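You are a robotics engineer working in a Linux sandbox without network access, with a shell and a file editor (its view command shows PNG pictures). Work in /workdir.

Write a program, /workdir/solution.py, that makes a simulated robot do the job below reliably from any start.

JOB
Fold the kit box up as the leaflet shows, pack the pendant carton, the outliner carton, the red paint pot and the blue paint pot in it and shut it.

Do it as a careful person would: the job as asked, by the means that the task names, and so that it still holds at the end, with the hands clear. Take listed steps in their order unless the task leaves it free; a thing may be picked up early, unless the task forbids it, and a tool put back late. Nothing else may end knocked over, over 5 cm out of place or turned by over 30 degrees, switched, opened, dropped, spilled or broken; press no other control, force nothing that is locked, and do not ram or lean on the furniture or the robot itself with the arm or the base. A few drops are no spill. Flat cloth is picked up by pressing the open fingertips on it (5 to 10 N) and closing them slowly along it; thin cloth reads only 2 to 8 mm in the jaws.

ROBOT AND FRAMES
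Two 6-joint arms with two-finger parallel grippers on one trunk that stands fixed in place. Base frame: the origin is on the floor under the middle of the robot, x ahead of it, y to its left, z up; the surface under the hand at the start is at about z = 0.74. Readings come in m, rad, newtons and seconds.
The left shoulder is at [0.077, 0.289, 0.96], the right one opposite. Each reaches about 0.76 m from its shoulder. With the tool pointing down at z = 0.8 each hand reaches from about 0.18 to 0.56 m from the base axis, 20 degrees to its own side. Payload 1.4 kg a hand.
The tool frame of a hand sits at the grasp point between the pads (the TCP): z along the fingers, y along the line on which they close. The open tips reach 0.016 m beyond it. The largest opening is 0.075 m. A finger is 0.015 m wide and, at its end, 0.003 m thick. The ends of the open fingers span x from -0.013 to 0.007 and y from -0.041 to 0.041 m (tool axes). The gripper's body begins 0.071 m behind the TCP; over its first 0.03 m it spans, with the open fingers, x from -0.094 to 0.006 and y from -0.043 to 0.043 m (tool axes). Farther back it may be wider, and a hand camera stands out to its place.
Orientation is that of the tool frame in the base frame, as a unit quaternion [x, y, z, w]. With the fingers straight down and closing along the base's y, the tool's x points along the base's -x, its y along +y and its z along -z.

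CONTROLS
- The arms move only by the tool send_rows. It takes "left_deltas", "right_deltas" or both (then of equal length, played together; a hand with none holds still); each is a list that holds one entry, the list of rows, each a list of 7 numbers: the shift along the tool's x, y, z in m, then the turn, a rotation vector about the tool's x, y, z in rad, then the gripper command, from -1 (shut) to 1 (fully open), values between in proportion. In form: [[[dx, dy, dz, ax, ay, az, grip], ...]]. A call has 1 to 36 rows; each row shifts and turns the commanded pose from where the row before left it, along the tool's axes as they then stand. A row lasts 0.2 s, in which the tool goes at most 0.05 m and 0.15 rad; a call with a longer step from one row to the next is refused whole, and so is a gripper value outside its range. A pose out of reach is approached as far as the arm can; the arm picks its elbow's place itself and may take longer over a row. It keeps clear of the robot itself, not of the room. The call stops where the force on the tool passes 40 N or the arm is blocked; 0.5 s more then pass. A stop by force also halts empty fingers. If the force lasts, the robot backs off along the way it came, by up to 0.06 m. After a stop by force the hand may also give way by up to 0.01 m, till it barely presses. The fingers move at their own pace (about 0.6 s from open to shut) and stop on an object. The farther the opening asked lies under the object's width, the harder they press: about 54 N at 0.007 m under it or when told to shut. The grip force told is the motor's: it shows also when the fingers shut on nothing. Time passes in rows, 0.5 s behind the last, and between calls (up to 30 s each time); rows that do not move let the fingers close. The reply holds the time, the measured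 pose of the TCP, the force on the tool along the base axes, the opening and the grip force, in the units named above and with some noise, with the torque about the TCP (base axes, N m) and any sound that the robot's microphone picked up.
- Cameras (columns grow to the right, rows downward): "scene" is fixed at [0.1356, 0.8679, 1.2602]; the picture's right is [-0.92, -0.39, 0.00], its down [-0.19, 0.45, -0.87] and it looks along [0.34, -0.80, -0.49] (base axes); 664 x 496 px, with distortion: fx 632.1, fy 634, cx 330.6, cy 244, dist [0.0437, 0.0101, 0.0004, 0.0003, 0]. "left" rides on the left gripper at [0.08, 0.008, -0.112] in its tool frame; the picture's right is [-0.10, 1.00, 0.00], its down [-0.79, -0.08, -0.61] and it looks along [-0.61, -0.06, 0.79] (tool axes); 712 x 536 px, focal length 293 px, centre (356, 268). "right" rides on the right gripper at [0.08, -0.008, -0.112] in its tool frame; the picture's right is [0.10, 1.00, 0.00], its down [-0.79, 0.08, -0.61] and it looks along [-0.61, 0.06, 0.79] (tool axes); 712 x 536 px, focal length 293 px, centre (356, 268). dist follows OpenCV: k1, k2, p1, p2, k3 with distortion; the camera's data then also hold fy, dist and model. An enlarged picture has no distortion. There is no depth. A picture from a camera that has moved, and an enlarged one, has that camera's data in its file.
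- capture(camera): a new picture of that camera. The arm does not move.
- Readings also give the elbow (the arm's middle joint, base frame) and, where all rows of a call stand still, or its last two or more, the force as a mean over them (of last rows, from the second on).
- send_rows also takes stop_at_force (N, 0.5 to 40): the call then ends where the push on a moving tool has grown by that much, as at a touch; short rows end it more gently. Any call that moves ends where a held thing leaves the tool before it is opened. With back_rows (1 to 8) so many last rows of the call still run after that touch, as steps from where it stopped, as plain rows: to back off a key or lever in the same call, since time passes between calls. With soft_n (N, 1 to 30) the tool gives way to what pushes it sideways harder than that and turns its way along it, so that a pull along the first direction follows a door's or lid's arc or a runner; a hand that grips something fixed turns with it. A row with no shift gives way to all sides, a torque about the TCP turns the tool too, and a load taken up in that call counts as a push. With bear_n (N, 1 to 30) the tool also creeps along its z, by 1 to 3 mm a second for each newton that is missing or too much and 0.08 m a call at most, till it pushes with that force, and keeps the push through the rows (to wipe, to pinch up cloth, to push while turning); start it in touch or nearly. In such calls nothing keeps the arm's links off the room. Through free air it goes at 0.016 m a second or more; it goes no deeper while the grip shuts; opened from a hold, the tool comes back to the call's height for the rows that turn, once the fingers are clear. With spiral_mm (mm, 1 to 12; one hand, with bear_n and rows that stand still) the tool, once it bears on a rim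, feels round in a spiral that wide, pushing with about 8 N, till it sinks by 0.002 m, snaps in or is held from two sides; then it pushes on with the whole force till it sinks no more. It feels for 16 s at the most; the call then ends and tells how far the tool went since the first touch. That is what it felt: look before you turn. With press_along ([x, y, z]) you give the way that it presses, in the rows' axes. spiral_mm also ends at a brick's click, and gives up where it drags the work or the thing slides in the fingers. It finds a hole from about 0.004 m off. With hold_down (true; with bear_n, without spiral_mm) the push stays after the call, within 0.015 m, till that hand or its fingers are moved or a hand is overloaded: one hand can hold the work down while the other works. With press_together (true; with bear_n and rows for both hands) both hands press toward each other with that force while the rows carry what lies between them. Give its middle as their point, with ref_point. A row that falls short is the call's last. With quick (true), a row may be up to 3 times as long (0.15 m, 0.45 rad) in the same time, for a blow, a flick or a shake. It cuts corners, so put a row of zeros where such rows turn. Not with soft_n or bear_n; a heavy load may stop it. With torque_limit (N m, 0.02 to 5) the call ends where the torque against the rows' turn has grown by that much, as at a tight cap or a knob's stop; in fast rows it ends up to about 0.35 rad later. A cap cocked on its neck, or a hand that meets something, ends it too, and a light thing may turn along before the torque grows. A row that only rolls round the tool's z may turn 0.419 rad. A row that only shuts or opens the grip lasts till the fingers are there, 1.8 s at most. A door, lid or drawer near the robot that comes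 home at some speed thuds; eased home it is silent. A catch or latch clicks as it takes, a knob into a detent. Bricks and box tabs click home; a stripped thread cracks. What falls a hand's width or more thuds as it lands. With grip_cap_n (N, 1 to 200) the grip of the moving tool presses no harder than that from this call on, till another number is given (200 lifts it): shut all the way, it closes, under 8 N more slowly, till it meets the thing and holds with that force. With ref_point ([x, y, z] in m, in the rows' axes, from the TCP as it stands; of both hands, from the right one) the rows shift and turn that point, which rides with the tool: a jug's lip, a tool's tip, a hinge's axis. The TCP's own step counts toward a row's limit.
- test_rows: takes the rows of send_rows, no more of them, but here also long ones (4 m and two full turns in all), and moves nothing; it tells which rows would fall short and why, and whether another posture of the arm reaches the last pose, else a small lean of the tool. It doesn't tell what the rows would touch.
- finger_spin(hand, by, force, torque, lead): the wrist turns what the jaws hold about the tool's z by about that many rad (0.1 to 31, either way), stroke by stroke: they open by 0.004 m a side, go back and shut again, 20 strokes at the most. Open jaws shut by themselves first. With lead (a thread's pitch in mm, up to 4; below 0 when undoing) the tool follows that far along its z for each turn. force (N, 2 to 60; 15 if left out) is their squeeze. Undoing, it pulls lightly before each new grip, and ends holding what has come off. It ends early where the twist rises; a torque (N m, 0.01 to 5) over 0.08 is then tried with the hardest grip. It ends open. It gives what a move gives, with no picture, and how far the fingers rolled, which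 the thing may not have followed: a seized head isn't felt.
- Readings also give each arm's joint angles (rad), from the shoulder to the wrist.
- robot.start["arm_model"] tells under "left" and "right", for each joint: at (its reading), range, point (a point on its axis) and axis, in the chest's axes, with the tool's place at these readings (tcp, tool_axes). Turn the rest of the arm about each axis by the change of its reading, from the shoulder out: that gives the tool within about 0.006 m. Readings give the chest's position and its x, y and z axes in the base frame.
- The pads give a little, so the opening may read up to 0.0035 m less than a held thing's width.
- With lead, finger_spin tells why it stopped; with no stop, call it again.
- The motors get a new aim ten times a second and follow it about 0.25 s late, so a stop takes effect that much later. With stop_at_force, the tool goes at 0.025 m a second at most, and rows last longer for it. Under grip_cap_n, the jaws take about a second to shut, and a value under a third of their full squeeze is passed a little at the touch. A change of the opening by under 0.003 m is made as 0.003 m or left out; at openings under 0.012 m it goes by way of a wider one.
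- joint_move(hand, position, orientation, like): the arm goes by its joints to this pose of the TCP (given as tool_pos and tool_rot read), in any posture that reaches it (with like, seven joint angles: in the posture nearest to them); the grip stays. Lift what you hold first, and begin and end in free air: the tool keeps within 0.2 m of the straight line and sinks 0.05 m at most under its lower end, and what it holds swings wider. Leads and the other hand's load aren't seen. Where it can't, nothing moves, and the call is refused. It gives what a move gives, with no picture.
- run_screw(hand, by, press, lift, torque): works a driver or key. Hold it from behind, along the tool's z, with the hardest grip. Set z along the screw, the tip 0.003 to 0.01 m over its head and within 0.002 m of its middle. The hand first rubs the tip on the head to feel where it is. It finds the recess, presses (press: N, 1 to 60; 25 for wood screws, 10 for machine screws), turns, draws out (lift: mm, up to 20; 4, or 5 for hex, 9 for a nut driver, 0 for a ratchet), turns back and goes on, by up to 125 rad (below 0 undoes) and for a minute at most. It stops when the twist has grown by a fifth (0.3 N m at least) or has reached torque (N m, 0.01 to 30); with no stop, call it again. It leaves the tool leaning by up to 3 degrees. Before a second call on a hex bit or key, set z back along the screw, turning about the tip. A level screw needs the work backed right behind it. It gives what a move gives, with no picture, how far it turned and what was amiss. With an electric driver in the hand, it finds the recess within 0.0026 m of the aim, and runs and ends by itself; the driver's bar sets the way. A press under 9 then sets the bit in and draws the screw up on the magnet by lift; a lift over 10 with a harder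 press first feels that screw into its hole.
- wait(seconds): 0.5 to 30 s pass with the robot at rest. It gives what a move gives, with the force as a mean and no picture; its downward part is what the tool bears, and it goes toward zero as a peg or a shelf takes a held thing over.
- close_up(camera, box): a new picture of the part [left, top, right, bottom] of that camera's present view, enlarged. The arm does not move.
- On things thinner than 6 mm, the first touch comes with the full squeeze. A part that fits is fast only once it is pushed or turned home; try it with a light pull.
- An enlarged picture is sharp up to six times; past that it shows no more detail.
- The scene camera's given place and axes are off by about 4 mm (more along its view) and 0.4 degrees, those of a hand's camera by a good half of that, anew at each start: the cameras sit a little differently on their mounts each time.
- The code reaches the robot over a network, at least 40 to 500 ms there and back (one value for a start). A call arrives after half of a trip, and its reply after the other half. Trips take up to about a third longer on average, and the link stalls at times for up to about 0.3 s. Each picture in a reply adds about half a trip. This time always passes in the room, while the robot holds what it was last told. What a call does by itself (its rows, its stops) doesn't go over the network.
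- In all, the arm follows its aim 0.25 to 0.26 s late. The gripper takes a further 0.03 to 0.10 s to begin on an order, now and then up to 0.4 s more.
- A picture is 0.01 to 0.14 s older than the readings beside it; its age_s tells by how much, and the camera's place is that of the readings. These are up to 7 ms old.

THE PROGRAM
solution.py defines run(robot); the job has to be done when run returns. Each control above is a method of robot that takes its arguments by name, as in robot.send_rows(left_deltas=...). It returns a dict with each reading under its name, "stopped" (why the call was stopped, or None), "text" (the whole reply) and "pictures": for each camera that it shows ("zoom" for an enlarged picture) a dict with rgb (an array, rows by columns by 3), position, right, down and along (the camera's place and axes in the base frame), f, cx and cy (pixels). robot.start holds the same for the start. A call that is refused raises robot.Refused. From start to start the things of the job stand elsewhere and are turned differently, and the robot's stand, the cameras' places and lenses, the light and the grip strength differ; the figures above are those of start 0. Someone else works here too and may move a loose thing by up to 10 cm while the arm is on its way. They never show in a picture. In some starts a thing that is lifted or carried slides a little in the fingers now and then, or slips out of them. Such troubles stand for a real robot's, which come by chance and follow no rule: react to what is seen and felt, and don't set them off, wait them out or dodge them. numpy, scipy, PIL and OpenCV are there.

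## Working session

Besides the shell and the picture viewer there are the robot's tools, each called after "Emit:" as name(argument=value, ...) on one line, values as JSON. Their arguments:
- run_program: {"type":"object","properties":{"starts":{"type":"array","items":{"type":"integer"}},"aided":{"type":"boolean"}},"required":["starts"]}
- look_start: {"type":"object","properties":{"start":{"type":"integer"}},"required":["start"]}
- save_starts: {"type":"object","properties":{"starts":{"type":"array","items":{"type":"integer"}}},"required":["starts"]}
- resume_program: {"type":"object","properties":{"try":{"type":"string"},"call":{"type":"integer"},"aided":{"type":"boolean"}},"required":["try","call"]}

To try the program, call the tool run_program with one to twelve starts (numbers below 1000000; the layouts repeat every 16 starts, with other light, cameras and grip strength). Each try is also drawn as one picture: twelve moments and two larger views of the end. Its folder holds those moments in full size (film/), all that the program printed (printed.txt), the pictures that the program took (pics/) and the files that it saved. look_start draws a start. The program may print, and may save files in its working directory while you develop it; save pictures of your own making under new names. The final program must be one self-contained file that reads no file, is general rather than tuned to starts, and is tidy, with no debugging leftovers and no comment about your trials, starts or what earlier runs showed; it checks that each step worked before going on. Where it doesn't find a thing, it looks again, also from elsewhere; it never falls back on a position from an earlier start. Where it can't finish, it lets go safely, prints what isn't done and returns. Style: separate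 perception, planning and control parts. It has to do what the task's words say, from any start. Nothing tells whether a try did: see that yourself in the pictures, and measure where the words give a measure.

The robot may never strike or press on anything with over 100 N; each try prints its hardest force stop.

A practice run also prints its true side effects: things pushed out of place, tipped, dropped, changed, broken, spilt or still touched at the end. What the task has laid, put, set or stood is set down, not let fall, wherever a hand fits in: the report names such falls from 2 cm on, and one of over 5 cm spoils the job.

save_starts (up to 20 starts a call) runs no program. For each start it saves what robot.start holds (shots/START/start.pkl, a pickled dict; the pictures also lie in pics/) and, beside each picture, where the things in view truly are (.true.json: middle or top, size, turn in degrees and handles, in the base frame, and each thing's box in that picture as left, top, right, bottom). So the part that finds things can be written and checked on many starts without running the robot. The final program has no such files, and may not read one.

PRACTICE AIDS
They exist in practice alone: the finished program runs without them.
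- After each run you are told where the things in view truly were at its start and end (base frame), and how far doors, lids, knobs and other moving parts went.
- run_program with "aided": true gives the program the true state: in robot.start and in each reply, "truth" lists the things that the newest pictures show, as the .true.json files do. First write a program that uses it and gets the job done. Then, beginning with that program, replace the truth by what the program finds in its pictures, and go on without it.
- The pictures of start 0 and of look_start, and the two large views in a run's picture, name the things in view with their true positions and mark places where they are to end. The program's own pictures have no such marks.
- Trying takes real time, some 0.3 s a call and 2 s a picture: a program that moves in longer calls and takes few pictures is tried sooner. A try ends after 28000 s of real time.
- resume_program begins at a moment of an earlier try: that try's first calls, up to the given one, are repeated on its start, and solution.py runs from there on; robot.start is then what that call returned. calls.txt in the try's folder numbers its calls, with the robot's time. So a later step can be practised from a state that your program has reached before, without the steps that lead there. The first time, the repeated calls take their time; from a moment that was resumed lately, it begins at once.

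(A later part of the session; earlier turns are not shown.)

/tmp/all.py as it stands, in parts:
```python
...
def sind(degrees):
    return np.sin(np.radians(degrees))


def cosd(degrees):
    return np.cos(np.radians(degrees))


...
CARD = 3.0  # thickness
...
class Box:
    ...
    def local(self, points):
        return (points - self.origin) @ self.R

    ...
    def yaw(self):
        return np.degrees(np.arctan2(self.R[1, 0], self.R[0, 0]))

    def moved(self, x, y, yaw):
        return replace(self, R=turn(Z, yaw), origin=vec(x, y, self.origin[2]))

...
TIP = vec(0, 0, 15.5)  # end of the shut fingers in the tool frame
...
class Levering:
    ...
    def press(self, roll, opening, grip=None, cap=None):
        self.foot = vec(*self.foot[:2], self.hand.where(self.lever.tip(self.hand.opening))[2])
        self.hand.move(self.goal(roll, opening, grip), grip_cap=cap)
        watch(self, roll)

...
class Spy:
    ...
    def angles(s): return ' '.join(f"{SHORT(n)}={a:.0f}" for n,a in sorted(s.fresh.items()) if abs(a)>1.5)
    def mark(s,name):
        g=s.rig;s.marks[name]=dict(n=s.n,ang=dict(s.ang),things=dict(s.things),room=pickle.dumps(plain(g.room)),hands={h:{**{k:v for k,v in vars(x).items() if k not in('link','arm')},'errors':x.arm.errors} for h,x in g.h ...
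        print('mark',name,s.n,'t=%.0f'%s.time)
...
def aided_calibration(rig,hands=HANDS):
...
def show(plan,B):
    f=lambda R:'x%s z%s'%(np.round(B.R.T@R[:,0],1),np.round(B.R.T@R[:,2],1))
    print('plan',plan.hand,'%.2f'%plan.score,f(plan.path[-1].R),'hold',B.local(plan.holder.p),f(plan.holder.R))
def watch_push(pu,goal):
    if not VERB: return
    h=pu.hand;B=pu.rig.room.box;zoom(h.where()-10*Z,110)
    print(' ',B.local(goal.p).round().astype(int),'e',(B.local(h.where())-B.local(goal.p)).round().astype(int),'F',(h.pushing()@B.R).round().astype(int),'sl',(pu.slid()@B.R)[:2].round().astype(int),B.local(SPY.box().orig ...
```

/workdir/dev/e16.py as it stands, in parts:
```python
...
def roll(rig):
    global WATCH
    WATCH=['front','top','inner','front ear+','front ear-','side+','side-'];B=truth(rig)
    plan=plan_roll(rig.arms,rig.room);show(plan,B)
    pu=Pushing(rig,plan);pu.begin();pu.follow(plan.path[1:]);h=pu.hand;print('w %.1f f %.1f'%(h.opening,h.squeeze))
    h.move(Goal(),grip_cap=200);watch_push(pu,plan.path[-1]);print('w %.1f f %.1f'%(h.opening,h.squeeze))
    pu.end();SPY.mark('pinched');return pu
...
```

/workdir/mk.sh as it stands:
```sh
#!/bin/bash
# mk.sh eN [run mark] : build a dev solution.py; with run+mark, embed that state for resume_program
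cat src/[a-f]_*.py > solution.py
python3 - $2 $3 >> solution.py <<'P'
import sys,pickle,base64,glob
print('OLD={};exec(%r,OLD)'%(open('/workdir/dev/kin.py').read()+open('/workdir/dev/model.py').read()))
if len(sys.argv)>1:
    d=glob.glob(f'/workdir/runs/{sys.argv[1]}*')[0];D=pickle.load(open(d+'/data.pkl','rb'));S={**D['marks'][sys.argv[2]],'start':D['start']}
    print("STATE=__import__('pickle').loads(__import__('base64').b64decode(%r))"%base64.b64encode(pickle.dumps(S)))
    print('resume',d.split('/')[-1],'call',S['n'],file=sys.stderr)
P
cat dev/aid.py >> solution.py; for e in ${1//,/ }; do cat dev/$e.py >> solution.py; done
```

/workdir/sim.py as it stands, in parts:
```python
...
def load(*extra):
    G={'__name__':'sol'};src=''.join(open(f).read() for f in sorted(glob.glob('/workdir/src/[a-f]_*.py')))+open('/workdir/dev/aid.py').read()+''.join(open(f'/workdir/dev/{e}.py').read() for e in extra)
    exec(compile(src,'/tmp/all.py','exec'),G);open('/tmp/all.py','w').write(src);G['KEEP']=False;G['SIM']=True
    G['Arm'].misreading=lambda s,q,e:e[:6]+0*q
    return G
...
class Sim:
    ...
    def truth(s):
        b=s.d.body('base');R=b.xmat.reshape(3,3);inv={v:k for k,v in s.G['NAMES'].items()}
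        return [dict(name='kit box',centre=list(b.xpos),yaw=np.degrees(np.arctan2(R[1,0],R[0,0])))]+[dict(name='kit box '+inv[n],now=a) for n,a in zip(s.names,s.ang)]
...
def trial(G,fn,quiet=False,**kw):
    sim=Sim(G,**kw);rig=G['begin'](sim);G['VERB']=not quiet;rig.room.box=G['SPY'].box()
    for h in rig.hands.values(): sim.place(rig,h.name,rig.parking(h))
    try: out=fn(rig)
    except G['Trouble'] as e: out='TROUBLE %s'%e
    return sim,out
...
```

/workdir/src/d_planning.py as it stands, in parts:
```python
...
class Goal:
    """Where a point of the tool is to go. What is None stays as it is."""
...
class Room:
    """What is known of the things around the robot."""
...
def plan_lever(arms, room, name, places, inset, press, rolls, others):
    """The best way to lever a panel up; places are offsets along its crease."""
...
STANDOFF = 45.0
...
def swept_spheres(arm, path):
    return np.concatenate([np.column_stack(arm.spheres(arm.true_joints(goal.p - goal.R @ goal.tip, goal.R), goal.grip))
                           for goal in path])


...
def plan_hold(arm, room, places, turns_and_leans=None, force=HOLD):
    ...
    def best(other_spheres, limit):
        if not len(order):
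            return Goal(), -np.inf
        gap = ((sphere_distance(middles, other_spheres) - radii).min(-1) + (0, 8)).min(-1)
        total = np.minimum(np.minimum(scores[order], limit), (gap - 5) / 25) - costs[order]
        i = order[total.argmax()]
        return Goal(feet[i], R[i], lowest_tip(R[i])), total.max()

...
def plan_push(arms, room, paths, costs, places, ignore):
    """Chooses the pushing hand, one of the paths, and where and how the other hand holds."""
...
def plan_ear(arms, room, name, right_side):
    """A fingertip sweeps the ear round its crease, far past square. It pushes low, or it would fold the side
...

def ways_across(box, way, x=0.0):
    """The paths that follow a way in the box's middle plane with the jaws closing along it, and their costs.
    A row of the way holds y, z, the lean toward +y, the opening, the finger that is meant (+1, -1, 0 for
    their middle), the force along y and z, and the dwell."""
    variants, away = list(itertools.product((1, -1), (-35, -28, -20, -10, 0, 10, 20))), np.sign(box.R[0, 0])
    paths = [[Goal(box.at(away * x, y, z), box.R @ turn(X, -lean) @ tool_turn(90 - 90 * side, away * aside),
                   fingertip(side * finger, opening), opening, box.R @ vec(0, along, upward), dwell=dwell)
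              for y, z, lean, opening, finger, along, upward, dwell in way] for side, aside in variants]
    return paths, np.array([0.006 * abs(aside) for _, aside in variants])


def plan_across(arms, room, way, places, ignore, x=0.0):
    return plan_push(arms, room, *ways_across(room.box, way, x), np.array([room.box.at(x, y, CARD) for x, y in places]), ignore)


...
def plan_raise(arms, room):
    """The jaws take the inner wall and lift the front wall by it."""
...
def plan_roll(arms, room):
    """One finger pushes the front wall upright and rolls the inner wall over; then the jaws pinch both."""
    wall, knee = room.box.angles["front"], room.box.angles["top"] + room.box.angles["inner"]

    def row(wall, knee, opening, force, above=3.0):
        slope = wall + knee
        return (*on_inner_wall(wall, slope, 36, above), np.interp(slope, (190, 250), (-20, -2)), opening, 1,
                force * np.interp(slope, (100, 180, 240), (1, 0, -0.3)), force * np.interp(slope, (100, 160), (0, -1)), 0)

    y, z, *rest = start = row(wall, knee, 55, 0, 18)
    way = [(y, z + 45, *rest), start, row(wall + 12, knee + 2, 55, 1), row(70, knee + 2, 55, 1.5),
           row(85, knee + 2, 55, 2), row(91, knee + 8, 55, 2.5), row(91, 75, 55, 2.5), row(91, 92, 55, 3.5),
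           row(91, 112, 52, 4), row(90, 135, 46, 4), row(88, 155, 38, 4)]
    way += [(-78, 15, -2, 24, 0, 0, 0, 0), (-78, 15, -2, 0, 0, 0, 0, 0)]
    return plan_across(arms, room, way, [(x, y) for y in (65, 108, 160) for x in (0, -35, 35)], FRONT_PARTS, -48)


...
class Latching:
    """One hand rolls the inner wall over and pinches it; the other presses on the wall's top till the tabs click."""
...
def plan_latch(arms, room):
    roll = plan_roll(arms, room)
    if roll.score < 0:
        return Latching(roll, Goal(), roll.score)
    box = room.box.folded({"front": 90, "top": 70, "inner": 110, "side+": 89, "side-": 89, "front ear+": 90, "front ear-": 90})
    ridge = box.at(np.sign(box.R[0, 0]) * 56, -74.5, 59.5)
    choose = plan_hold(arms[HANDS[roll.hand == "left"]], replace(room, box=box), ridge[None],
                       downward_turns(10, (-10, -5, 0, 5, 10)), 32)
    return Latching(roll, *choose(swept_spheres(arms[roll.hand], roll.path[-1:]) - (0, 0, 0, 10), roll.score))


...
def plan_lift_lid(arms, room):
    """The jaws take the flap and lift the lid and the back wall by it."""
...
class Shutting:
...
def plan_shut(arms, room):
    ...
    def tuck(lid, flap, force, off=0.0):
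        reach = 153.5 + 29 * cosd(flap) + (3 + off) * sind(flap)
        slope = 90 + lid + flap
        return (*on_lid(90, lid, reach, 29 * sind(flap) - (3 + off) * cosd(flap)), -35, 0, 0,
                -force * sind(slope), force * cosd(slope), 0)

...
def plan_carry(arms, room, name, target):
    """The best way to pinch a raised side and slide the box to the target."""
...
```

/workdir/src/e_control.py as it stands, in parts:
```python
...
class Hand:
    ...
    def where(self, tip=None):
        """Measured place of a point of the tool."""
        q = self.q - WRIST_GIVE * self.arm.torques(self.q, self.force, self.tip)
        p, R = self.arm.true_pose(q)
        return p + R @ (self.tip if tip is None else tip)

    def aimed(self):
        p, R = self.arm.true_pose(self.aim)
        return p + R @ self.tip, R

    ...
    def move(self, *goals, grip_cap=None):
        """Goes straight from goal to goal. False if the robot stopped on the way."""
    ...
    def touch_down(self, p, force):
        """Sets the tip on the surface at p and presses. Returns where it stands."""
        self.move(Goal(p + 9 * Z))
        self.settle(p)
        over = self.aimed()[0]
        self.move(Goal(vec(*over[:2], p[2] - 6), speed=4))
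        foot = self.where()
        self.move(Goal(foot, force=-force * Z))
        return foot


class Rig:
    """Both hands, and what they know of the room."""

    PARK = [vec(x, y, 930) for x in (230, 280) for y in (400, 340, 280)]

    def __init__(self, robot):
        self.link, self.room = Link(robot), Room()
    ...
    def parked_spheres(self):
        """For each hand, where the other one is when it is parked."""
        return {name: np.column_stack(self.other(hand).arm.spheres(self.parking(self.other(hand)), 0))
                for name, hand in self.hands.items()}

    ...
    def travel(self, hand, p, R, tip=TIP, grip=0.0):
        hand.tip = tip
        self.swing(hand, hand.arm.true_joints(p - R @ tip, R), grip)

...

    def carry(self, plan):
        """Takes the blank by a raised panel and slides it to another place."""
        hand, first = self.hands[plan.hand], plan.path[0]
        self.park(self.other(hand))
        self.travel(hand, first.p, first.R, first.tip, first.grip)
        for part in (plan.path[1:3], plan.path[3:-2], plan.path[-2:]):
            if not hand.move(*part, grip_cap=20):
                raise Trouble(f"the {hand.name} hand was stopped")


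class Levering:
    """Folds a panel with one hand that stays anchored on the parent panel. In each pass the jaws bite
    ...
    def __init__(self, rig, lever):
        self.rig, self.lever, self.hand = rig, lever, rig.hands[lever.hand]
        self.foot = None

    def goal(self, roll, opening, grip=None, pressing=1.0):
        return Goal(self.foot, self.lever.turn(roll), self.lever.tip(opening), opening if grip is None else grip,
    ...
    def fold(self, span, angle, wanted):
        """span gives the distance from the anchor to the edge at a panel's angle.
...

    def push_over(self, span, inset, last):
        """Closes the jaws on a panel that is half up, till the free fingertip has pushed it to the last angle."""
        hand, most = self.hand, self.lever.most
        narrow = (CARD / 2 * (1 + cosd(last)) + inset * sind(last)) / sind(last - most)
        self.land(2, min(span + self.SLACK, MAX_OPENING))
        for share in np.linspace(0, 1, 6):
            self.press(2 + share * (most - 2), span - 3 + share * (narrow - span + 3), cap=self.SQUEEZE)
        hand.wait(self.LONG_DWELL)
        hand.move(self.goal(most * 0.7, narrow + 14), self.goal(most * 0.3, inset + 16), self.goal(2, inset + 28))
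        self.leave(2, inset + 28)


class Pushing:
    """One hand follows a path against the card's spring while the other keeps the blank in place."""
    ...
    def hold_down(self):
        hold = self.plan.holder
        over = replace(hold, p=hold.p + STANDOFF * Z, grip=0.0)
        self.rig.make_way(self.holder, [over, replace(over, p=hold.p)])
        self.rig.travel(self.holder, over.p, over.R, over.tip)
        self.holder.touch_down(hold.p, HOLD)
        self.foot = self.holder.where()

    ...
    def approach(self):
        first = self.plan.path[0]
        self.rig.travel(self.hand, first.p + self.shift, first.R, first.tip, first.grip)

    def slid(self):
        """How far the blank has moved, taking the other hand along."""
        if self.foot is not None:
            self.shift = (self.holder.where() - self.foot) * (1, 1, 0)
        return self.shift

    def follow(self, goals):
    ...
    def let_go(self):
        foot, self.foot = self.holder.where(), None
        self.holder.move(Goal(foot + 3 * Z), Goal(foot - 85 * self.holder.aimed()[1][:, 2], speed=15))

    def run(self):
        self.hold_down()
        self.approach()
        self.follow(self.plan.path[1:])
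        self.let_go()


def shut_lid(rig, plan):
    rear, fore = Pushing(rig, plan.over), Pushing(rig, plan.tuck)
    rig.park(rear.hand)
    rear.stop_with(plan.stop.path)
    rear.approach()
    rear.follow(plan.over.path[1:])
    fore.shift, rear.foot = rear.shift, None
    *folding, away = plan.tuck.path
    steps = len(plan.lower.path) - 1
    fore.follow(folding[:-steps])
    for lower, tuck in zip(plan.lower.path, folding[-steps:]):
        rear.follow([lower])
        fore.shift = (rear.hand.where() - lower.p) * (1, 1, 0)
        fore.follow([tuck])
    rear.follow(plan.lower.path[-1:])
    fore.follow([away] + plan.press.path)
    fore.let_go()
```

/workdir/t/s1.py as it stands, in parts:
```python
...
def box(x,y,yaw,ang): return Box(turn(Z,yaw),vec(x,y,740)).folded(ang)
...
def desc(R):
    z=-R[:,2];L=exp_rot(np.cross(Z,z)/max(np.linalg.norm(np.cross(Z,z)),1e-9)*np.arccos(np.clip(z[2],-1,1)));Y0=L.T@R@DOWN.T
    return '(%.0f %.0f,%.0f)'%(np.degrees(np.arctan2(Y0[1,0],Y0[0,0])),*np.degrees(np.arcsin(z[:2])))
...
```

```bash
cd /workdir; python3 - <<'E'
s=open('src/d_planning.py').read()
s=s.replace("+ (0, 8)).min(-1)","+ (0, 14)).min(-1)")
s=s.replace("def ways_across(box, way, x=0.0):","def ways_across(box, way, x=0.0, asides=(-35, -28, -20, -10, 0, 10, 20)):").replace("itertools.product((1, -1), (-35, -28, -20, -10, 0, 10, 20))","itertools.product((1, -1), asides)")
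s=s.replace("np.array([0.006 * abs(aside) for _, aside in variants])","np.array([0.006 * (abs(aside) - np.abs(asides).min()) for _, aside in variants])")
s=s.replace('''def plan_across(arms, room, way, places, ignore, x=0.0):
    return plan_push(arms, room, *ways_across(room.box, way, x), np''','''def plan_across(arms, room, way, places, ignore, *placing):
    return plan_push(arms, room, *ways_across(room.box, way, *placing), np''')
s=s.replace("FRONT_PARTS, -48)","FRONT_PARTS, -46, (-22,))").replace("roll.path[-1:]) - (0, 0, 0, 10), roll.score","roll.path[-1:]), roll.score")
open('src/d_planning.py','w').write(s)
E
cat > /tmp/w.py <<'E'
import sys;sys.path.insert(0,'/workdir/t')
from s1 import *
ang={n+s:v for s in '+-' for n,v in (('side',78),('front ear',88),('back ear',90))}|{'front':44,'top':5,'inner':50}
def f(pose):
    t=time.time();B=box(*pose,ang);room=Room(B);p=plan_latch(A,room)
    return '%s roll %s %.2f %s hold %s| press %.2f %s %.1fs'%(pose,p.roll.hand,p.roll.score,p.roll.path and desc(p.roll.path[-1].R),p.roll.holder.p is not None and B.local(p.roll.holder.p),p.score,p.press.R is not None and desc(p.press.R),time.time()-t)
for r in Pool(2).map(f,[(383,112,0),(370,110,0),(370,70,0),(370,40,0),(350,110,0),(400,110,0),(400,40,0),(420,110,0),(380,150,0),(380,110,20),(380,110,40),(380,70,20),(380,110,-20),(420,110,30),(380,-110,180)]): print(r)
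E
python3 /tmp/w.py
```

```text
(383, 112, 0) roll right 0.94 (-0 -22,-2) hold [  0. 108.   3.]| press 0.70 (80 10,5) 0.9s
(370, 110, 0) roll right 0.94 (-0 -22,-2) hold [  0. 108.   3.]| press 0.78 (70 10,5) 0.8s
(370, 70, 0) roll right 0.94 (-0 -22,-2) hold [  0. 108.   3.]| press 0.78 (70 10,5) 0.8s
(370, 40, 0) roll right 0.94 (-0 -22,-2) hold [  0. 108.   3.]| press 0.45 (70 5,5) 0.7s
(350, 110, 0) roll  -inf [] hold False| press -inf False 0.0s
(400, 110, 0) roll right 0.94 (-0 -22,-2) hold [  0. 108.   3.]| press 0.71 (70 10,10) 0.8s
(400, 40, 0) roll right 0.94 (-0 -22,-2) hold [  0. 108.   3.]| press 0.33 (80 5,5) 0.5s
(420, 110, 0) roll right 0.94 (-0 -22,-2) hold [  0. 108.   3.]| press 0.46 (80 10,10) 0.8s
(380, 150, 0) roll right 0.94 (-0 -22,-2) hold [  0. 108.   3.]| press 0.78 (70 10,5) 0.8s
(380, 110, 20) roll right 0.94 (20 -20,-9) hold [ -0. 108.   3.]| press 0.83 (80 10,5) 0.8s
(380, 110, 40) roll right 0.94 (40 -15,-15) hold [ -0. 108.   3.]| press 0.90 (-20 -0,10) 0.7s
(380, 70, 20) roll right 0.94 (20 -20,-9) hold [ -0. 108.   3.]| press 0.64 (80 10,10) 0.6s
(380, 110, -20) roll  -inf [] hold False| press -inf False 0.0s
(420, 110, 30) roll right 0.94 (30 -18,-12) hold [ -0. 108.   3.]| press 0.62 (90 5,5) 0.6s
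(380, -110, 180) roll left 0.94 (0 -22,2) hold [ -0. 108.   3.]| press 0.72 (-80 10,-5) 0.7s
```

```bash
cd /workdir; python3 - <<'E'
s=open('src/d_planning.py').read()
s=s.replace('''    return Latching(roll, *choose(swept_spheres(arms[roll.hand], roll.path[-1:]), roll.score))
''','''    press, score = choose(swept_spheres(arms[roll.hand], roll.path[-1:]), roll.score)
    return Latching(roll, replace(press, tip=TIP), score)
''')
open('src/d_planning.py','w').write(s)
s=open('src/e_control.py').read()
s=s.replace('''def shut_lid''','''def latch_front(rig, plan):
    rolling = Pushing(rig, plan.roll)
    pincher, presser = rolling.hand, rolling.holder
    rolling.hold_down()
    rolling.approach()
    rolling.follow(plan.roll.path[1:-1])
    for cap in (25, 8):  # a light pinch lets the inner wall slide down into its slots
        pincher.move(Goal(grip=0), Goal(), Goal(), Goal(), grip_cap=cap)
        watch_push(rolling, plan.roll.path[-1])
    ridge = plan.press.p + rolling.slid()
    rolling.let_go()
    rig.travel(presser, ridge + STANDOFF * Z, plan.press.R)
    ridge = plan.press.p + rig.sighted_shift(presser)
    clicks = rig.link.clicks
    presser.touch_down(ridge, 6)
    for force in (20, 27, 32, 36):
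        if rig.link.clicks < clicks + 2:
            presser.move(Goal(presser.where(), force=-force * Z))
            watch_push(rolling, plan.roll.path[-1])
    presser.lift_off()
    pincher.move(Goal(grip=36), Goal(), grip_cap=20)
    pincher.lift_off()
    return rig.link.clicks > clicks


def shut_lid''')
s=s.replace('''        foot, self.foot = self.holder.where(), None
        self.holder.move(Goal(foot + 3 * Z), Goal(foot - 85 * self.holder.aimed()[1][:, 2], speed=15))
''','''        self.foot = None
        self.holder.lift_off()
''')
s=s.replace('''        return foot


class Rig''','''        return foot

    def lift_off(self):
        """Stops pressing and draws the hand back along its fingers."""
        foot = self.where()
        self.move(Goal(foot + 3 * Z), Goal(foot - 85 * self.aimed()[1][:, 2], speed=15))


class Rig''')
s=s.replace('''        narrow = (CARD / 2 * (1 + cosd(last)) + inset * sind(last)) / sind(last - most)
''','''        narrow = (CARD / 2 * (1 + cosd(last)) + inset * sind(last)) / sind(last - most) - spare
''').replace("def push_over(self, span, inset, last):","def push_over(self, span, inset, last, spare):")
s=s.replace('''    def carry(self, plan):''','''    def sighted_shift(self, hand):
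        was = self.room.box
        now = truth(self, hand.name)
        self.room.box = was
        return now.origin - was.origin

    def carry(self, plan):''')
open('src/e_control.py','w').write(s)
E
cat > dev/e21.py <<'E'
ROLLS={42:.6,36:.5,30:.3,25:0}
def state(rig,tag=''):
    B=truth(rig);print(tag,B.origin[:2],B.yaw.round(),SPY.angles());return B
def lever(rig,name,places,inset,press,rolls=ROLLS):
    truth(rig)
    lever,score=plan_lever(rig.arms,rig.room,name,places,inset,press,rolls,rig.parked_spheres())
    print(name,lever.hand,rig.room.box.local(lever.foot),lever.side,lever.lean,lever.most,'%.2f'%score)
    return Levering(rig,lever)
def ratchet(rig,name,places,depth,inset,wanted,verb=False):
    global WATCH,VERB
    WATCH=[name];V=VERB;VERB=V and verb
    for _ in range(3):
        a=truth(rig).angles[name]
        if a>wanted-9: break
        a=lever(rig,name,places,inset,24).fold(lambda a:inset+depth*cosd(a),a,wanted);state(rig,'%.0f'%a)
    VERB=V
def onehand(rig,name,places,depth,first,inset,last,spare,verb=False):
    global VERB
    ratchet(rig,name,places,depth,first,38);V=VERB;VERB=V and verb
    a=rig.room.box.angles[name];lever(rig,name,places,inset,22).push_over(inset+depth*cosd(a),inset,last,spare);state(rig);VERB=V
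def carry(rig,x,y,yaw):
    B=truth(rig);plan=max((plan_carry(rig.arms,rig.room,n,B.moved(x,y,yaw)) for n in('side+','side-') if B.angles[n]>50),key=lambda p:p.score)
    print('carry',plan.hand,'%.2f'%plan.score,B.local(plan.path[1].p));rig.carry(plan);state(rig)
def push(rig,plan,verb=False):
    global VERB
    V=VERB;VERB=V and verb;show(plan,rig.room.box);pu=Pushing(rig,plan);pu.run();VERB=V;state(rig)
def sides(rig):
    for name in('side+','side-'): onehand(rig,name,(-50,-25,0,25,50),53,11,27,135,5,True)
    SPY.mark('sides')
def knee(rig):
    ratchet(rig,'inner',(0,-12,12),49.7,3,40);SPY.mark('knee')
def ears(rig):
    global WATCH
    for name in('back ear+','back ear-','front ear+','front ear-'):
        WATCH=[name,'side'+name[-1]];truth(rig);push(rig,plan_ear(rig.arms,rig.room,name,name[0]=='f'),name=='back ear+')
    SPY.mark('ears')
def front(rig):
    global WATCH
    WATCH=['front','top','inner','front ear+','front ear-','side+','side-'];truth(rig)
    push(rig,plan_raise(rig.arms,rig.room));SPY.mark('raised')
def latch(rig):
    global WATCH
    WATCH=['front','top','inner','front ear+','front ear-','side+','side-'];B=truth(rig)
    plan=plan_latch(rig.arms,rig.room);show(plan.roll,B);print(plan.score,latch_front(rig,plan));state(rig);SPY.mark('latched')
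def wings(rig):
    onehand(rig,'wing+',(215,230,245),45,18,34,156,7,True)
    onehand(rig,'wing-',(215,230,245),45,18,34,156,7);SPY.mark('wings')
    onehand(rig,'flap',(0,-15,15),43,18,30,113,0);SPY.mark('flap')
def lift_lid(rig):
    global WATCH
    WATCH=['back','lid','flap','back ear+','back ear-'];truth(rig);push(rig,plan_lift_lid(rig.arms,rig.room),True);SPY.mark('lifted')
def shut(rig):
    global WATCH
    WATCH=['back','lid','flap','wing+','wing-'];truth(rig)
    plan=plan_shut(rig.arms,rig.room);print('%.2f %.2f'%(plan.over.score,plan.tuck.score));shut_lid(rig,plan);state(rig);SPY.mark('shut')
E
cat > dev/e22.py <<'E'
def main(rig):
    aided_calibration(rig);SPY.mark('cal')
    sides(rig);carry(rig,372,40,0);knee(rig);ears(rig);carry(rig,385,110,0);front(rig);latch(rig)
E
cat > t/t9.py <<'E'
import sys;sys.path.insert(0,'/workdir')
from sim import *
G=load('e21')
def main(rig):
    exec('sides(rig);carry(rig,372,40,0);knee(rig);ears(rig);carry(rig,385,110,0);front(rig);latch(rig)',G,dict(rig=rig))
sim,out=trial(G,main,mu=.5,pose=(352,36,2),quiet=True);print(out)
E
time python3 t/t9.py
```

```text
side+ left [65.5 50.   3. ] -1 10 30 1.19
41 [344.7  33. ] 3.0 s+=27
side+ left [65.5 50.   3. ] -1 10 30 1.26
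42 [335.8  31.1] 3.0 s+=33
side+ left [49.5 25.   3. ] -1 10 36 1.46
 [334.3  30.8] 3.0 s+=80
side- left [-65.5  50.    3. ] 1 -30 25 -8.95
36 [340.3  30.9] 4.0 s+=75 s-=26
side- left [-65.5  50.    3. ] 1 -30 25 0.22
39 [346.2  30.8] 5.0 s+=73 s-=32
side- left [-49.5   0.    3. ] 1 0 36 1.31
 [347.2  30.6] 5.0 s+=72 s-=79
mark sides 157 t=176
carry left 1.00 [-81.3 -45.   28. ]
 [371.5  38.9] 0.0 s+=72 s-=78
inner right [ -12.  -138.3    3. ] 1 10 42 1.56
33 [371.6  35.9] 0.0 inner=15 s+=72 s-=75
inner right [ -12.  -138.3    3. ] 1 10 42 1.56
52 [371.9  38.1] 0.0 inner=38 s+=71 s-=74
mark knee 201 t=232
plan left 0.78 x[-0.5 -0.9  0. ] z[ 0.  0. -1.] hold [  -0. -108.    3.] x[-0.9  0.5  0. ] z[ 0.  0. -1.]
 [371.6  37.7] 0.0 be+=85 inner=40 s+=73 s-=72
plan left 0.65 x[-0.5 -0.9  0. ] z[ 0.  0. -1.] hold [ -0. -40.   3.] x[-0.9 -0.5 -0.2] z[ 0.   0.3 -1. ]
 [371.3  36. ] 0.0 be+=83 be-=92 inner=41 s+=72 s-=75
plan right 0.69 x[-0.3  1.   0. ] z[ 0.  0. -1.] hold [-35. 108.   3.] x[-0.5 -0.9  0. ] z[ 0.  0. -1.]
 [371.1  36.2] 0.0 be+=82 be-=90 fe+=87 inner=41 s+=80 s-=73
plan right 0.69 x[ 0.5 -0.9  0. ] z[ 0.  0. -1.] hold [  0. 108.   3.] x[-0. -1.  0.] z[-0.3  0.  -1. ]
 [371.7  37. ] 0.0 be+=80 be-=89 fe+=85 fe-=88 inner=42 s+=75 s-=79
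mark ears 306 t=377
carry left 1.00 [-81.3 -45.   28. ]
 [385.3 107.7] 0.0 be+=80 be-=88 fe+=84 fe-=87 inner=42 s+=74 s-=78
plan right 0.35 x[-0.9 -0.  -0.5] z[ 0.5 -0.1 -0.9] hold [30. 25.  3.] x[-0.1  0.8 -0.6] z[-0.3 -0.6 -0.8]
 [385.5 108.6] 0.0 be+=79 be-=87 front=38 fe+=83 fe-=86 inner=46 s+=73 s-=75
mark raised 338 t=427
plan right 1.00 x[-0.9  0.  -0.4] z[ 0.4  0.  -0.9] hold [-0. 65.  3.] x[-0.9  0.5  0. ] z[ 0.  0. -1.]
SOUND send_rows click
0.6933725585792949 True
 [388.5 113.9] -0.0 be+=78 be-=86 front=89 fe+=90 fe-=90 inner=99 s+=89 s-=89 top=79
mark latched 374 t=482
None
real	1m6.666s
user	1m15.504s
sys	0m0.901s
```

```bash
cd /workdir; cat > dev/e22.py <<'E'
def main(rig):
    aided_calibration(rig);SPY.mark('cal')
    onehand(rig,'side+',(-50,-25,0,25,50),53,11,27,135,5,True);carry(rig,372,40,0)
    onehand(rig,'side-',(-50,-25,0,25,50),53,11,27,135,5,True);SPY.mark('sides')
    knee(rig);ears(rig);carry(rig,385,110,0);front(rig);latch(rig);carry(rig,380,20,0);wings(rig);lift_lid(rig);shut(rig)
    print('\n'*40)
E
./mk.sh e21,e22
```

```text
(no output)
```

Emit:
run_program(starts=[9,2], aided=true)

```text
start 9: the program crashed; ended at 226 s after 119 calls; force stops 0; side effects: none; picture: runs/042_start9/film.png
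truly, at the start (base frame, m): kit box middle [0.352, 0.036, 0.741], turned 2.0 degrees; pendant carton middle [0.513, -0.124, 0.75], turned -108.0 degrees; kit box inside top [0.352, 0.038, 0.743], turned 2.0 degrees; outliner carton middle [0.46, -0.248, 0.75], turned 120.0 degrees; red paint pot middle [0.482, -0.34, 0.752], turned 46.0 degrees; blue paint pot middle [0.301, -0.224, 0.752], turned -71.0 degrees; kit box left side middle [0.249, 0.033, 0.741], turned to -0.0 degrees (shut 90.0, open 0.0); kit box left front ear middle [0.252, -0.075, 0.741], turned to -0.0 degrees (shut 90.0, open 0.0); kit box front wall middle [0.355, -0.072, 0.741], turned to -0.0 degrees (shut 90.0, open 0.0); kit box left back ear middle [0.246, 0.14, 0.741], turned to 0.0 degrees (shut 90.0, open 0.0); kit box back wall middle [0.348, 0.144, 0.741], turned to -0.0 degrees (shut 90.0, open 0.0); kit box wall top middle [0.356, -0.102, 0.741], turned to -0.0 degrees (shut 90.0, open 0.0); kit box inner wall middle [0.357, -0.132, 0.741], turned to -0.0 degrees (shut 90.0, open 0.0); kit box right side middle [0.455, 0.039, 0.741], turned to -0.0 degrees (shut 90.0, open 0.0); kit box right front ear middle [0.458, -0.068, 0.741], turned to -0.0 degrees (shut 90.0, open 0.0); kit box right back ear middle [0.451, 0.147, 0.741], turned to 0.0 degrees (shut 90.0, open 0.0)
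truly, at the end (base frame, m): kit box middle [0.323, 0.025, 0.741], turned 5.0 degrees; pendant carton middle [0.513, -0.124, 0.75], turned -108.0 degrees; kit box inside top [0.323, 0.027, 0.743], turned 5.0 degrees; outliner carton middle [0.46, -0.248, 0.75], turned 120.0 degrees; red paint pot middle [0.482, -0.34, 0.752], turned 46.0 degrees; blue paint pot middle [0.301, -0.224, 0.752], turned -71.0 degrees; kit box right side middle [0.42, 0.034, 0.758], turned to 38.0 degrees (shut 90.0, open 0.0); kit box right back ear middle [0.411, 0.141, 0.758], turned to 0.1 degrees (shut 90.0, open 0.0); kit box back wall middle [0.314, 0.133, 0.742], turned to 0.1 degrees (shut 90.0, open 0.0); kit box right front ear middle [0.429, -0.073, 0.758], turned to 0.1 degrees (shut 90.0, open 0.0); kit box front wall middle [0.333, -0.082, 0.742], turned to 0.6 degrees (shut 90.0, open 0.0); kit box right lid wing middle [0.397, 0.247, 0.742], turned to 0.1 degrees (shut 90.0, open 0.0); kit box wall top middle [0.335, -0.112, 0.742], turned to -0.1 degrees (shut 90.0, open 0.0); kit box left side middle [0.22, 0.017, 0.742], turned to 0.3 degrees (shut 90.0, open 0.0); kit box lid middle [0.305, 0.236, 0.742], turned to -0.2 degrees (shut 90.0, open 0.0); kit box left back ear middle [0.211, 0.124, 0.742], turned to 0.1 degrees (shut 90.0, open 0.0)
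truly, parts that move: kit box left side turns from 90 (shut) to 0 (open) degrees: -0 at the start, -0 to 0.4 on the way, 0.3 at the end; kit box left front ear turns from 90 (shut) to 0 (open) degrees: -0 at the start, -0 to -0 on the way, -0 at the end; kit box front wall turns from 90 (shut) to 0 (open) degrees: -0 at the start, -0 to 0.6 on the way, 0.6 at the end; kit box left back ear turns from 90 (shut) to 0 (open) degrees: 0 at the start, 0 to 0.1 on the way, 0.1 at the end; kit box back wall turns from 90 (shut) to 0 (open) degrees: -0 at the start, -0 to 0.4 on the way, 0.1 at the end; kit box wall top turns from 90 (shut) to 0 (open) degrees: -0 at the start, -0.1 to -0 on the way, -0.1 at the end; kit box inner wall turns from 90 (shut) to 0 (open) degrees: -0 at the start, -0.1 to -0 on the way, -0.1 at the end; kit box right side turns from 90 (shut) to 0 (open) degrees: -0 at the start, -0 to 70.6 on the way, 38 at the end
left 5 [ 0.4  1.3 -1.2  0.7  2.2 -2.8] [-1.6 -2.9  1.2] rms 1.4
right 5 [ 0.1 -0.   0.5 -1.4  0.2 -0.7] [ 1.  -0.  -1.3] rms 1.2
mark cal 24 t=43
side+ left [65.5 50.   3. ] -1 10 30 1.22
6 [352.  35.] 2.0 
side+ left [65.5 50.   3. ] -1 10 30 1.22
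41 [348.  31.] 4.0 s+=22
side+ left [65.5 50.   3. ] -1 10 30 1.26
40 [342.  30.] 5.0 s+=28
side+ left [49.5 25.   3. ] -1 10 42 1.53
 r2 w74.6 f0.0 [-2.3  1.6 -0.9] 28
 r2 w71.3 f0.1 [-2.3  1.4 -0.2] 28
 r10 w67.3 f6.0 [-1.1  0.3  0.6] 40
 r18 w61.9 f8.6 [ 1.6 -0.7 -0.1] 54
 r26 w49.2 f5.5 [ 5.4 -2.   0.3] 56
 r34 w46.4 f8.3 [ 2.  -2.1 -0.4] 61
 r42 w45.9 f6.1 [ 1.4 -1.3 -1.8] 70
 [323.  25.] 5.0 s+=38
Traceback (most recent call last):
  File "solution.py", line 1329, in run
    try: main(rig)
         ~~~~^^^^^
  File "solution.py", line 1430, in main
    onehand(rig,'side+',(-50,-25,0,25,50),53,11,27,135,5,True);carry(rig,372,40,0)
                                                               ~~~~~^^^^^^^^^^^^^^
  File "solution.py", line 1394, in carry
    B=truth(rig);plan=max((plan_carry(rig.arms,rig.room,n,B.moved(x,y,yaw)) for n in('side+','side-') if B.angles[n]>50),key=lambda p:p.score)
                      ~~~^^^^^^^^^^^^^^^^^^^^^^^^^^^^^^^^^^^^^^^^^^^^^^^^^^^^^^^^^^^^^^^^^^^^^^^^^^^^^^^^^^^^^^^^^^^^^^^^^^^^^^^^^^^^^^^^^^^^^
ValueError: max() iterable argument is empty

start 2: the program crashed; ended at 174 s after 99 calls; force stops 0; side effects: none; picture: runs/042_start2/film.png
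truly, at the start (base frame, m): kit box middle [0.353, 0.021, 0.741], turned 6.0 degrees; pendant carton middle [0.511, -0.253, 0.75], turned -118.0 degrees; kit box inside top [0.353, 0.023, 0.743], turned 6.0 degrees; outliner carton middle [0.425, -0.324, 0.75], turned 69.0 degrees; red paint pot middle [0.3, -0.248, 0.752], turned 129.0 degrees; blue paint pot middle [0.24, -0.404, 0.752], turned -111.0 degrees; kit box left side middle [0.25, 0.01, 0.741], turned to -0.0 degrees (shut 90.0, open 0.0); kit box left front ear middle [0.263, -0.097, 0.741], turned to -0.0 degrees (shut 90.0, open 0.0); kit box front wall middle [0.365, -0.086, 0.741], turned to -0.0 degrees (shut 90.0, open 0.0); kit box left back ear middle [0.239, 0.117, 0.741], turned to 0.0 degrees (shut 90.0, open 0.0); kit box back wall middle [0.341, 0.129, 0.741], turned to -0.0 degrees (shut 90.0, open 0.0); kit box wall top middle [0.368, -0.116, 0.741], turned to -0.0 degrees (shut 90.0, open 0.0); kit box inner wall middle [0.372, -0.145, 0.741], turned to -0.0 degrees (shut 90.0, open 0.0); kit box right side middle [0.455, 0.033, 0.741], turned to -0.0 degrees (shut 90.0, open 0.0); kit box right front ear middle [0.467, -0.074, 0.741], turned to -0.0 degrees (shut 90.0, open 0.0); kit box right back ear middle [0.443, 0.14, 0.741], turned to 0.0 degrees (shut 90.0, open 0.0)
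truly, at the end (base frame, m): kit box middle [0.349, 0.019, 0.741], turned 6.0 degrees; pendant carton middle [0.511, -0.253, 0.75], turned -118.0 degrees; kit box inside top [0.349, 0.021, 0.743], turned 6.0 degrees; outliner carton middle [0.425, -0.324, 0.75], turned 69.0 degrees; red paint pot middle [0.3, -0.248, 0.752], turned 129.0 degrees; blue paint pot middle [0.24, -0.404, 0.752], turned -111.0 degrees; kit box right side middle [0.452, 0.03, 0.742], turned to 0.1 degrees (shut 90.0, open 0.0); kit box right back ear middle [0.44, 0.137, 0.742], turned to 0.2 degrees (shut 90.0, open 0.0); kit box back wall middle [0.338, 0.127, 0.742], turned to 0.1 degrees (shut 90.0, open 0.0); kit box right front ear middle [0.463, -0.077, 0.742], turned to 0.5 degrees (shut 90.0, open 0.0); kit box front wall middle [0.361, -0.089, 0.742], turned to 0.4 degrees (shut 90.0, open 0.0); kit box wall top middle [0.364, -0.118, 0.742], turned to -0.1 degrees (shut 90.0, open 0.0); kit box right lid wing middle [0.419, 0.242, 0.742], turned to 0.0 degrees (shut 90.0, open 0.0); kit box left side middle [0.247, 0.008, 0.742], turned to 0.1 degrees (shut 90.0, open 0.0); kit box lid middle [0.327, 0.229, 0.742], turned to -0.1 degrees (shut 90.0, open 0.0); kit box left back ear middle [0.235, 0.115, 0.742], turned to 0.0 degrees (shut 90.0, open 0.0)
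truly, parts that move: kit box left side turns from 90 (shut) to 0 (open) degrees: -0 at the start, -0 to 0.1 on the way, 0.1 at the end; kit box left front ear turns from 90 (shut) to 0 (open) degrees: -0 at the start, -0 to -0 on the way, -0 at the end; kit box front wall turns from 90 (shut) to 0 (open) degrees: -0 at the start, -0 to 0.6 on the way, 0.4 at the end; kit box left back ear turns from 90 (shut) to 0 (open) degrees: 0 at the start, 0 to 0 on the way, 0 at the end; kit box back wall turns from 90 (shut) to 0 (open) degrees: -0 at the start, -0 to 0.1 on the way, 0.1 at the end; kit box wall top turns from 90 (shut) to 0 (open) degrees: -0 at the start, -0.1 to -0 on the way, -0.1 at the end; kit box inner wall turns from 90 (shut) to 0 (open) degrees: -0 at the start, -0 to -0 on the way, -0 at the end; kit box right side turns from 90 (shut) to 0 (open) degrees: -0 at the start, -0 to 0.2 on the way, 0.1 at the end
left 5 [-1.2  3.1 -4.1  5.5  1.4  0.5] [ 0.2 -4.2 -2.2] rms 2.0
right 5 [-1.2  1.6 -1.5  2.4  0.1  1.1] [2.1 2.8 0.4] rms 1.2
mark cal 24 t=45
side+ left [65.5 50.   3. ] -1 10 30 1.07
6 [352.  21.] 6.0 
side+ left [65.5 50.   3. ] -1 10 30 1.08
6 [350.  20.] 6.0 
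side+ left [65.5 50.   3. ] -1 10 30 1.10
7 [349.  19.] 6.0 
side+ left [49.5 25.   3. ] -1 10 36 1.44
 r2 w74.5 f0.1 [-2.2 -1.9 -1.1] 0
 r2 w74.8 f0.1 [-2.8 -1.5 -1.8] 0
 r9 w64.0 f0.1 [-2.1 -3.6  0.9] 0
 r16 w52.9 f0.1 [-2.8 -5.3  0.1] 0
 r22 w41.0 f0.1 [-2.5 -6.9  0.8] 0
 r29 w28.6 f0.0 [-3.4 -8.4  0.6] 0
 r36 w15.7 f0.0 [-3.1 -9.6  0.1] 0
 [349.  19.] 6.0 
Traceback (most recent call last):
  File "solution.py", line 1329, in run
    try: main(rig)
         ~~~~^^^^^
  File "solution.py", line 1430, in main
    onehand(rig,'side+',(-50,-25,0,25,50),53,11,27,135,5,True);carry(rig,372,40,0)
                                                               ~~~~~^^^^^^^^^^^^^^
  File "solution.py", line 1394, in carry
    B=truth(rig);plan=max((plan_carry(rig.arms,rig.room,n,B.moved(x,y,yaw)) for n in('side+','side-') if B.angles[n]>50),key=lambda p:p.score)
                      ~~~^^^^^^^^^^^^^^^^^^^^^^^^^^^^^^^^^^^^^^^^^^^^^^^^^^^^^^^^^^^^^^^^^^^^^^^^^^^^^^^^^^^^^^^^^^^^^^^^^^^^^^^^^^^^^^^^^^^^^
ValueError: max() iterable argument is empty
```

```bash
cd /workdir; for d in $(ls -d runs/* | tail -2); do echo $d; grep -v '^$' $d/printed.txt | cut -c1-150 | grep -v '^  \[' ; done
```

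```text
runs/042_start2
left 5 [-1.2  3.1 -4.1  5.5  1.4  0.5] [ 0.2 -4.2 -2.2] rms 2.0
right 5 [-1.2  1.6 -1.5  2.4  0.1  1.1] [2.1 2.8 0.4] rms 1.2
mark cal 24 t=45
side+ left [65.5 50.   3. ] -1 10 30 1.07
6 [352.  21.] 6.0 
side+ left [65.5 50.   3. ] -1 10 30 1.08
6 [350.  20.] 6.0 
side+ left [65.5 50.   3. ] -1 10 30 1.10
7 [349.  19.] 6.0 
side+ left [49.5 25.   3. ] -1 10 36 1.44
 r2 w74.5 f0.1 [-2.2 -1.9 -1.1] 0
 r2 w74.8 f0.1 [-2.8 -1.5 -1.8] 0
 r9 w64.0 f0.1 [-2.1 -3.6  0.9] 0
 r16 w52.9 f0.1 [-2.8 -5.3  0.1] 0
 r22 w41.0 f0.1 [-2.5 -6.9  0.8] 0
 r29 w28.6 f0.0 [-3.4 -8.4  0.6] 0
 r36 w15.7 f0.0 [-3.1 -9.6  0.1] 0
 [349.  19.] 6.0 
Traceback (most recent call last):
  File "solution.py", line 1329, in run
    try: main(rig)
         ~~~~^^^^^
  File "solution.py", line 1430, in main
    onehand(rig,'side+',(-50,-25,0,25,50),53,11,27,135,5,True);carry(rig,372,40,0)
                                                               ~~~~~^^^^^^^^^^^^^^
  File "solution.py", line 1394, in carry
    B=truth(rig);plan=max((plan_carry(rig.arms,rig.room,n,B.moved(x,y,yaw)) for n in('side+','side-') if B.angles[n]>50),key=lambda p:p.score)
                      ~~~^^^^^^^^^^^^^^^^^^^^^^^^^^^^^^^^^^^^^^^^^^^^^^^^^^^^^^^^^^^^^^^^^^^^^^^^^^^^^^^^^^^^^^^^^^^^^^^^^^^^^^^^^^^^^^^^^^^^^
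ValueError: max() iterable argument is empty
runs/042_start9
left 5 [ 0.4  1.3 -1.2  0.7  2.2 -2.8] [-1.6 -2.9  1.2] rms 1.4
right 5 [ 0.1 -0.   0.5 -1.4  0.2 -0.7] [ 1.  -0.  -1.3] rms 1.2
mark cal 24 t=43
side+ left [65.5 50.   3. ] -1 10 30 1.22
6 [352.  35.] 2.0 
side+ left [65.5 50.   3. ] -1 10 30 1.22
41 [348.  31.] 4.0 s+=22
side+ left [65.5 50.   3. ] -1 10 30 1.26
40 [342.  30.] 5.0 s+=28
side+ left [49.5 25.   3. ] -1 10 42 1.53
 r2 w74.6 f0.0 [-2.3  1.6 -0.9] 28
 r2 w71.3 f0.1 [-2.3  1.4 -0.2] 28
 r10 w67.3 f6.0 [-1.1  0.3  0.6] 40
 r18 w61.9 f8.6 [ 1.6 -0.7 -0.1] 54
 r26 w49.2 f5.5 [ 5.4 -2.   0.3] 56
 r34 w46.4 f8.3 [ 2.  -2.1 -0.4] 61
 r42 w45.9 f6.1 [ 1.4 -1.3 -1.8] 70
 [323.  25.] 5.0 s+=38
Traceback (most recent call last):
  File "solution.py", line 1329, in run
    try: main(rig)
         ~~~~^^^^^
  File "solution.py", line 1430, in main
    onehand(rig,'side+',(-50,-25,0,25,50),53,11,27,135,5,True);carry(rig,372,40,0)
                                                               ~~~~~^^^^^^^^^^^^^^
  File "solution.py", line 1394, in carry
    B=truth(rig);plan=max((plan_carry(rig.arms,rig.room,n,B.moved(x,y,yaw)) for n in('side+','side-') if B.angles[n]>50),key=lambda p:p.score)
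                      ~~~^^^^^^^^^^^^^^^^^^^^^^^^^^^^^^^^^^^^^^^^^^^^^^^^^^^^^^^^^^^^^^^^^^^^^^^^^^^^^^^^^^^^^^^^^^^^^^^^^^^^^^^^^^^^^^^^^^^^^
ValueError: max() iterable argument is empty
```

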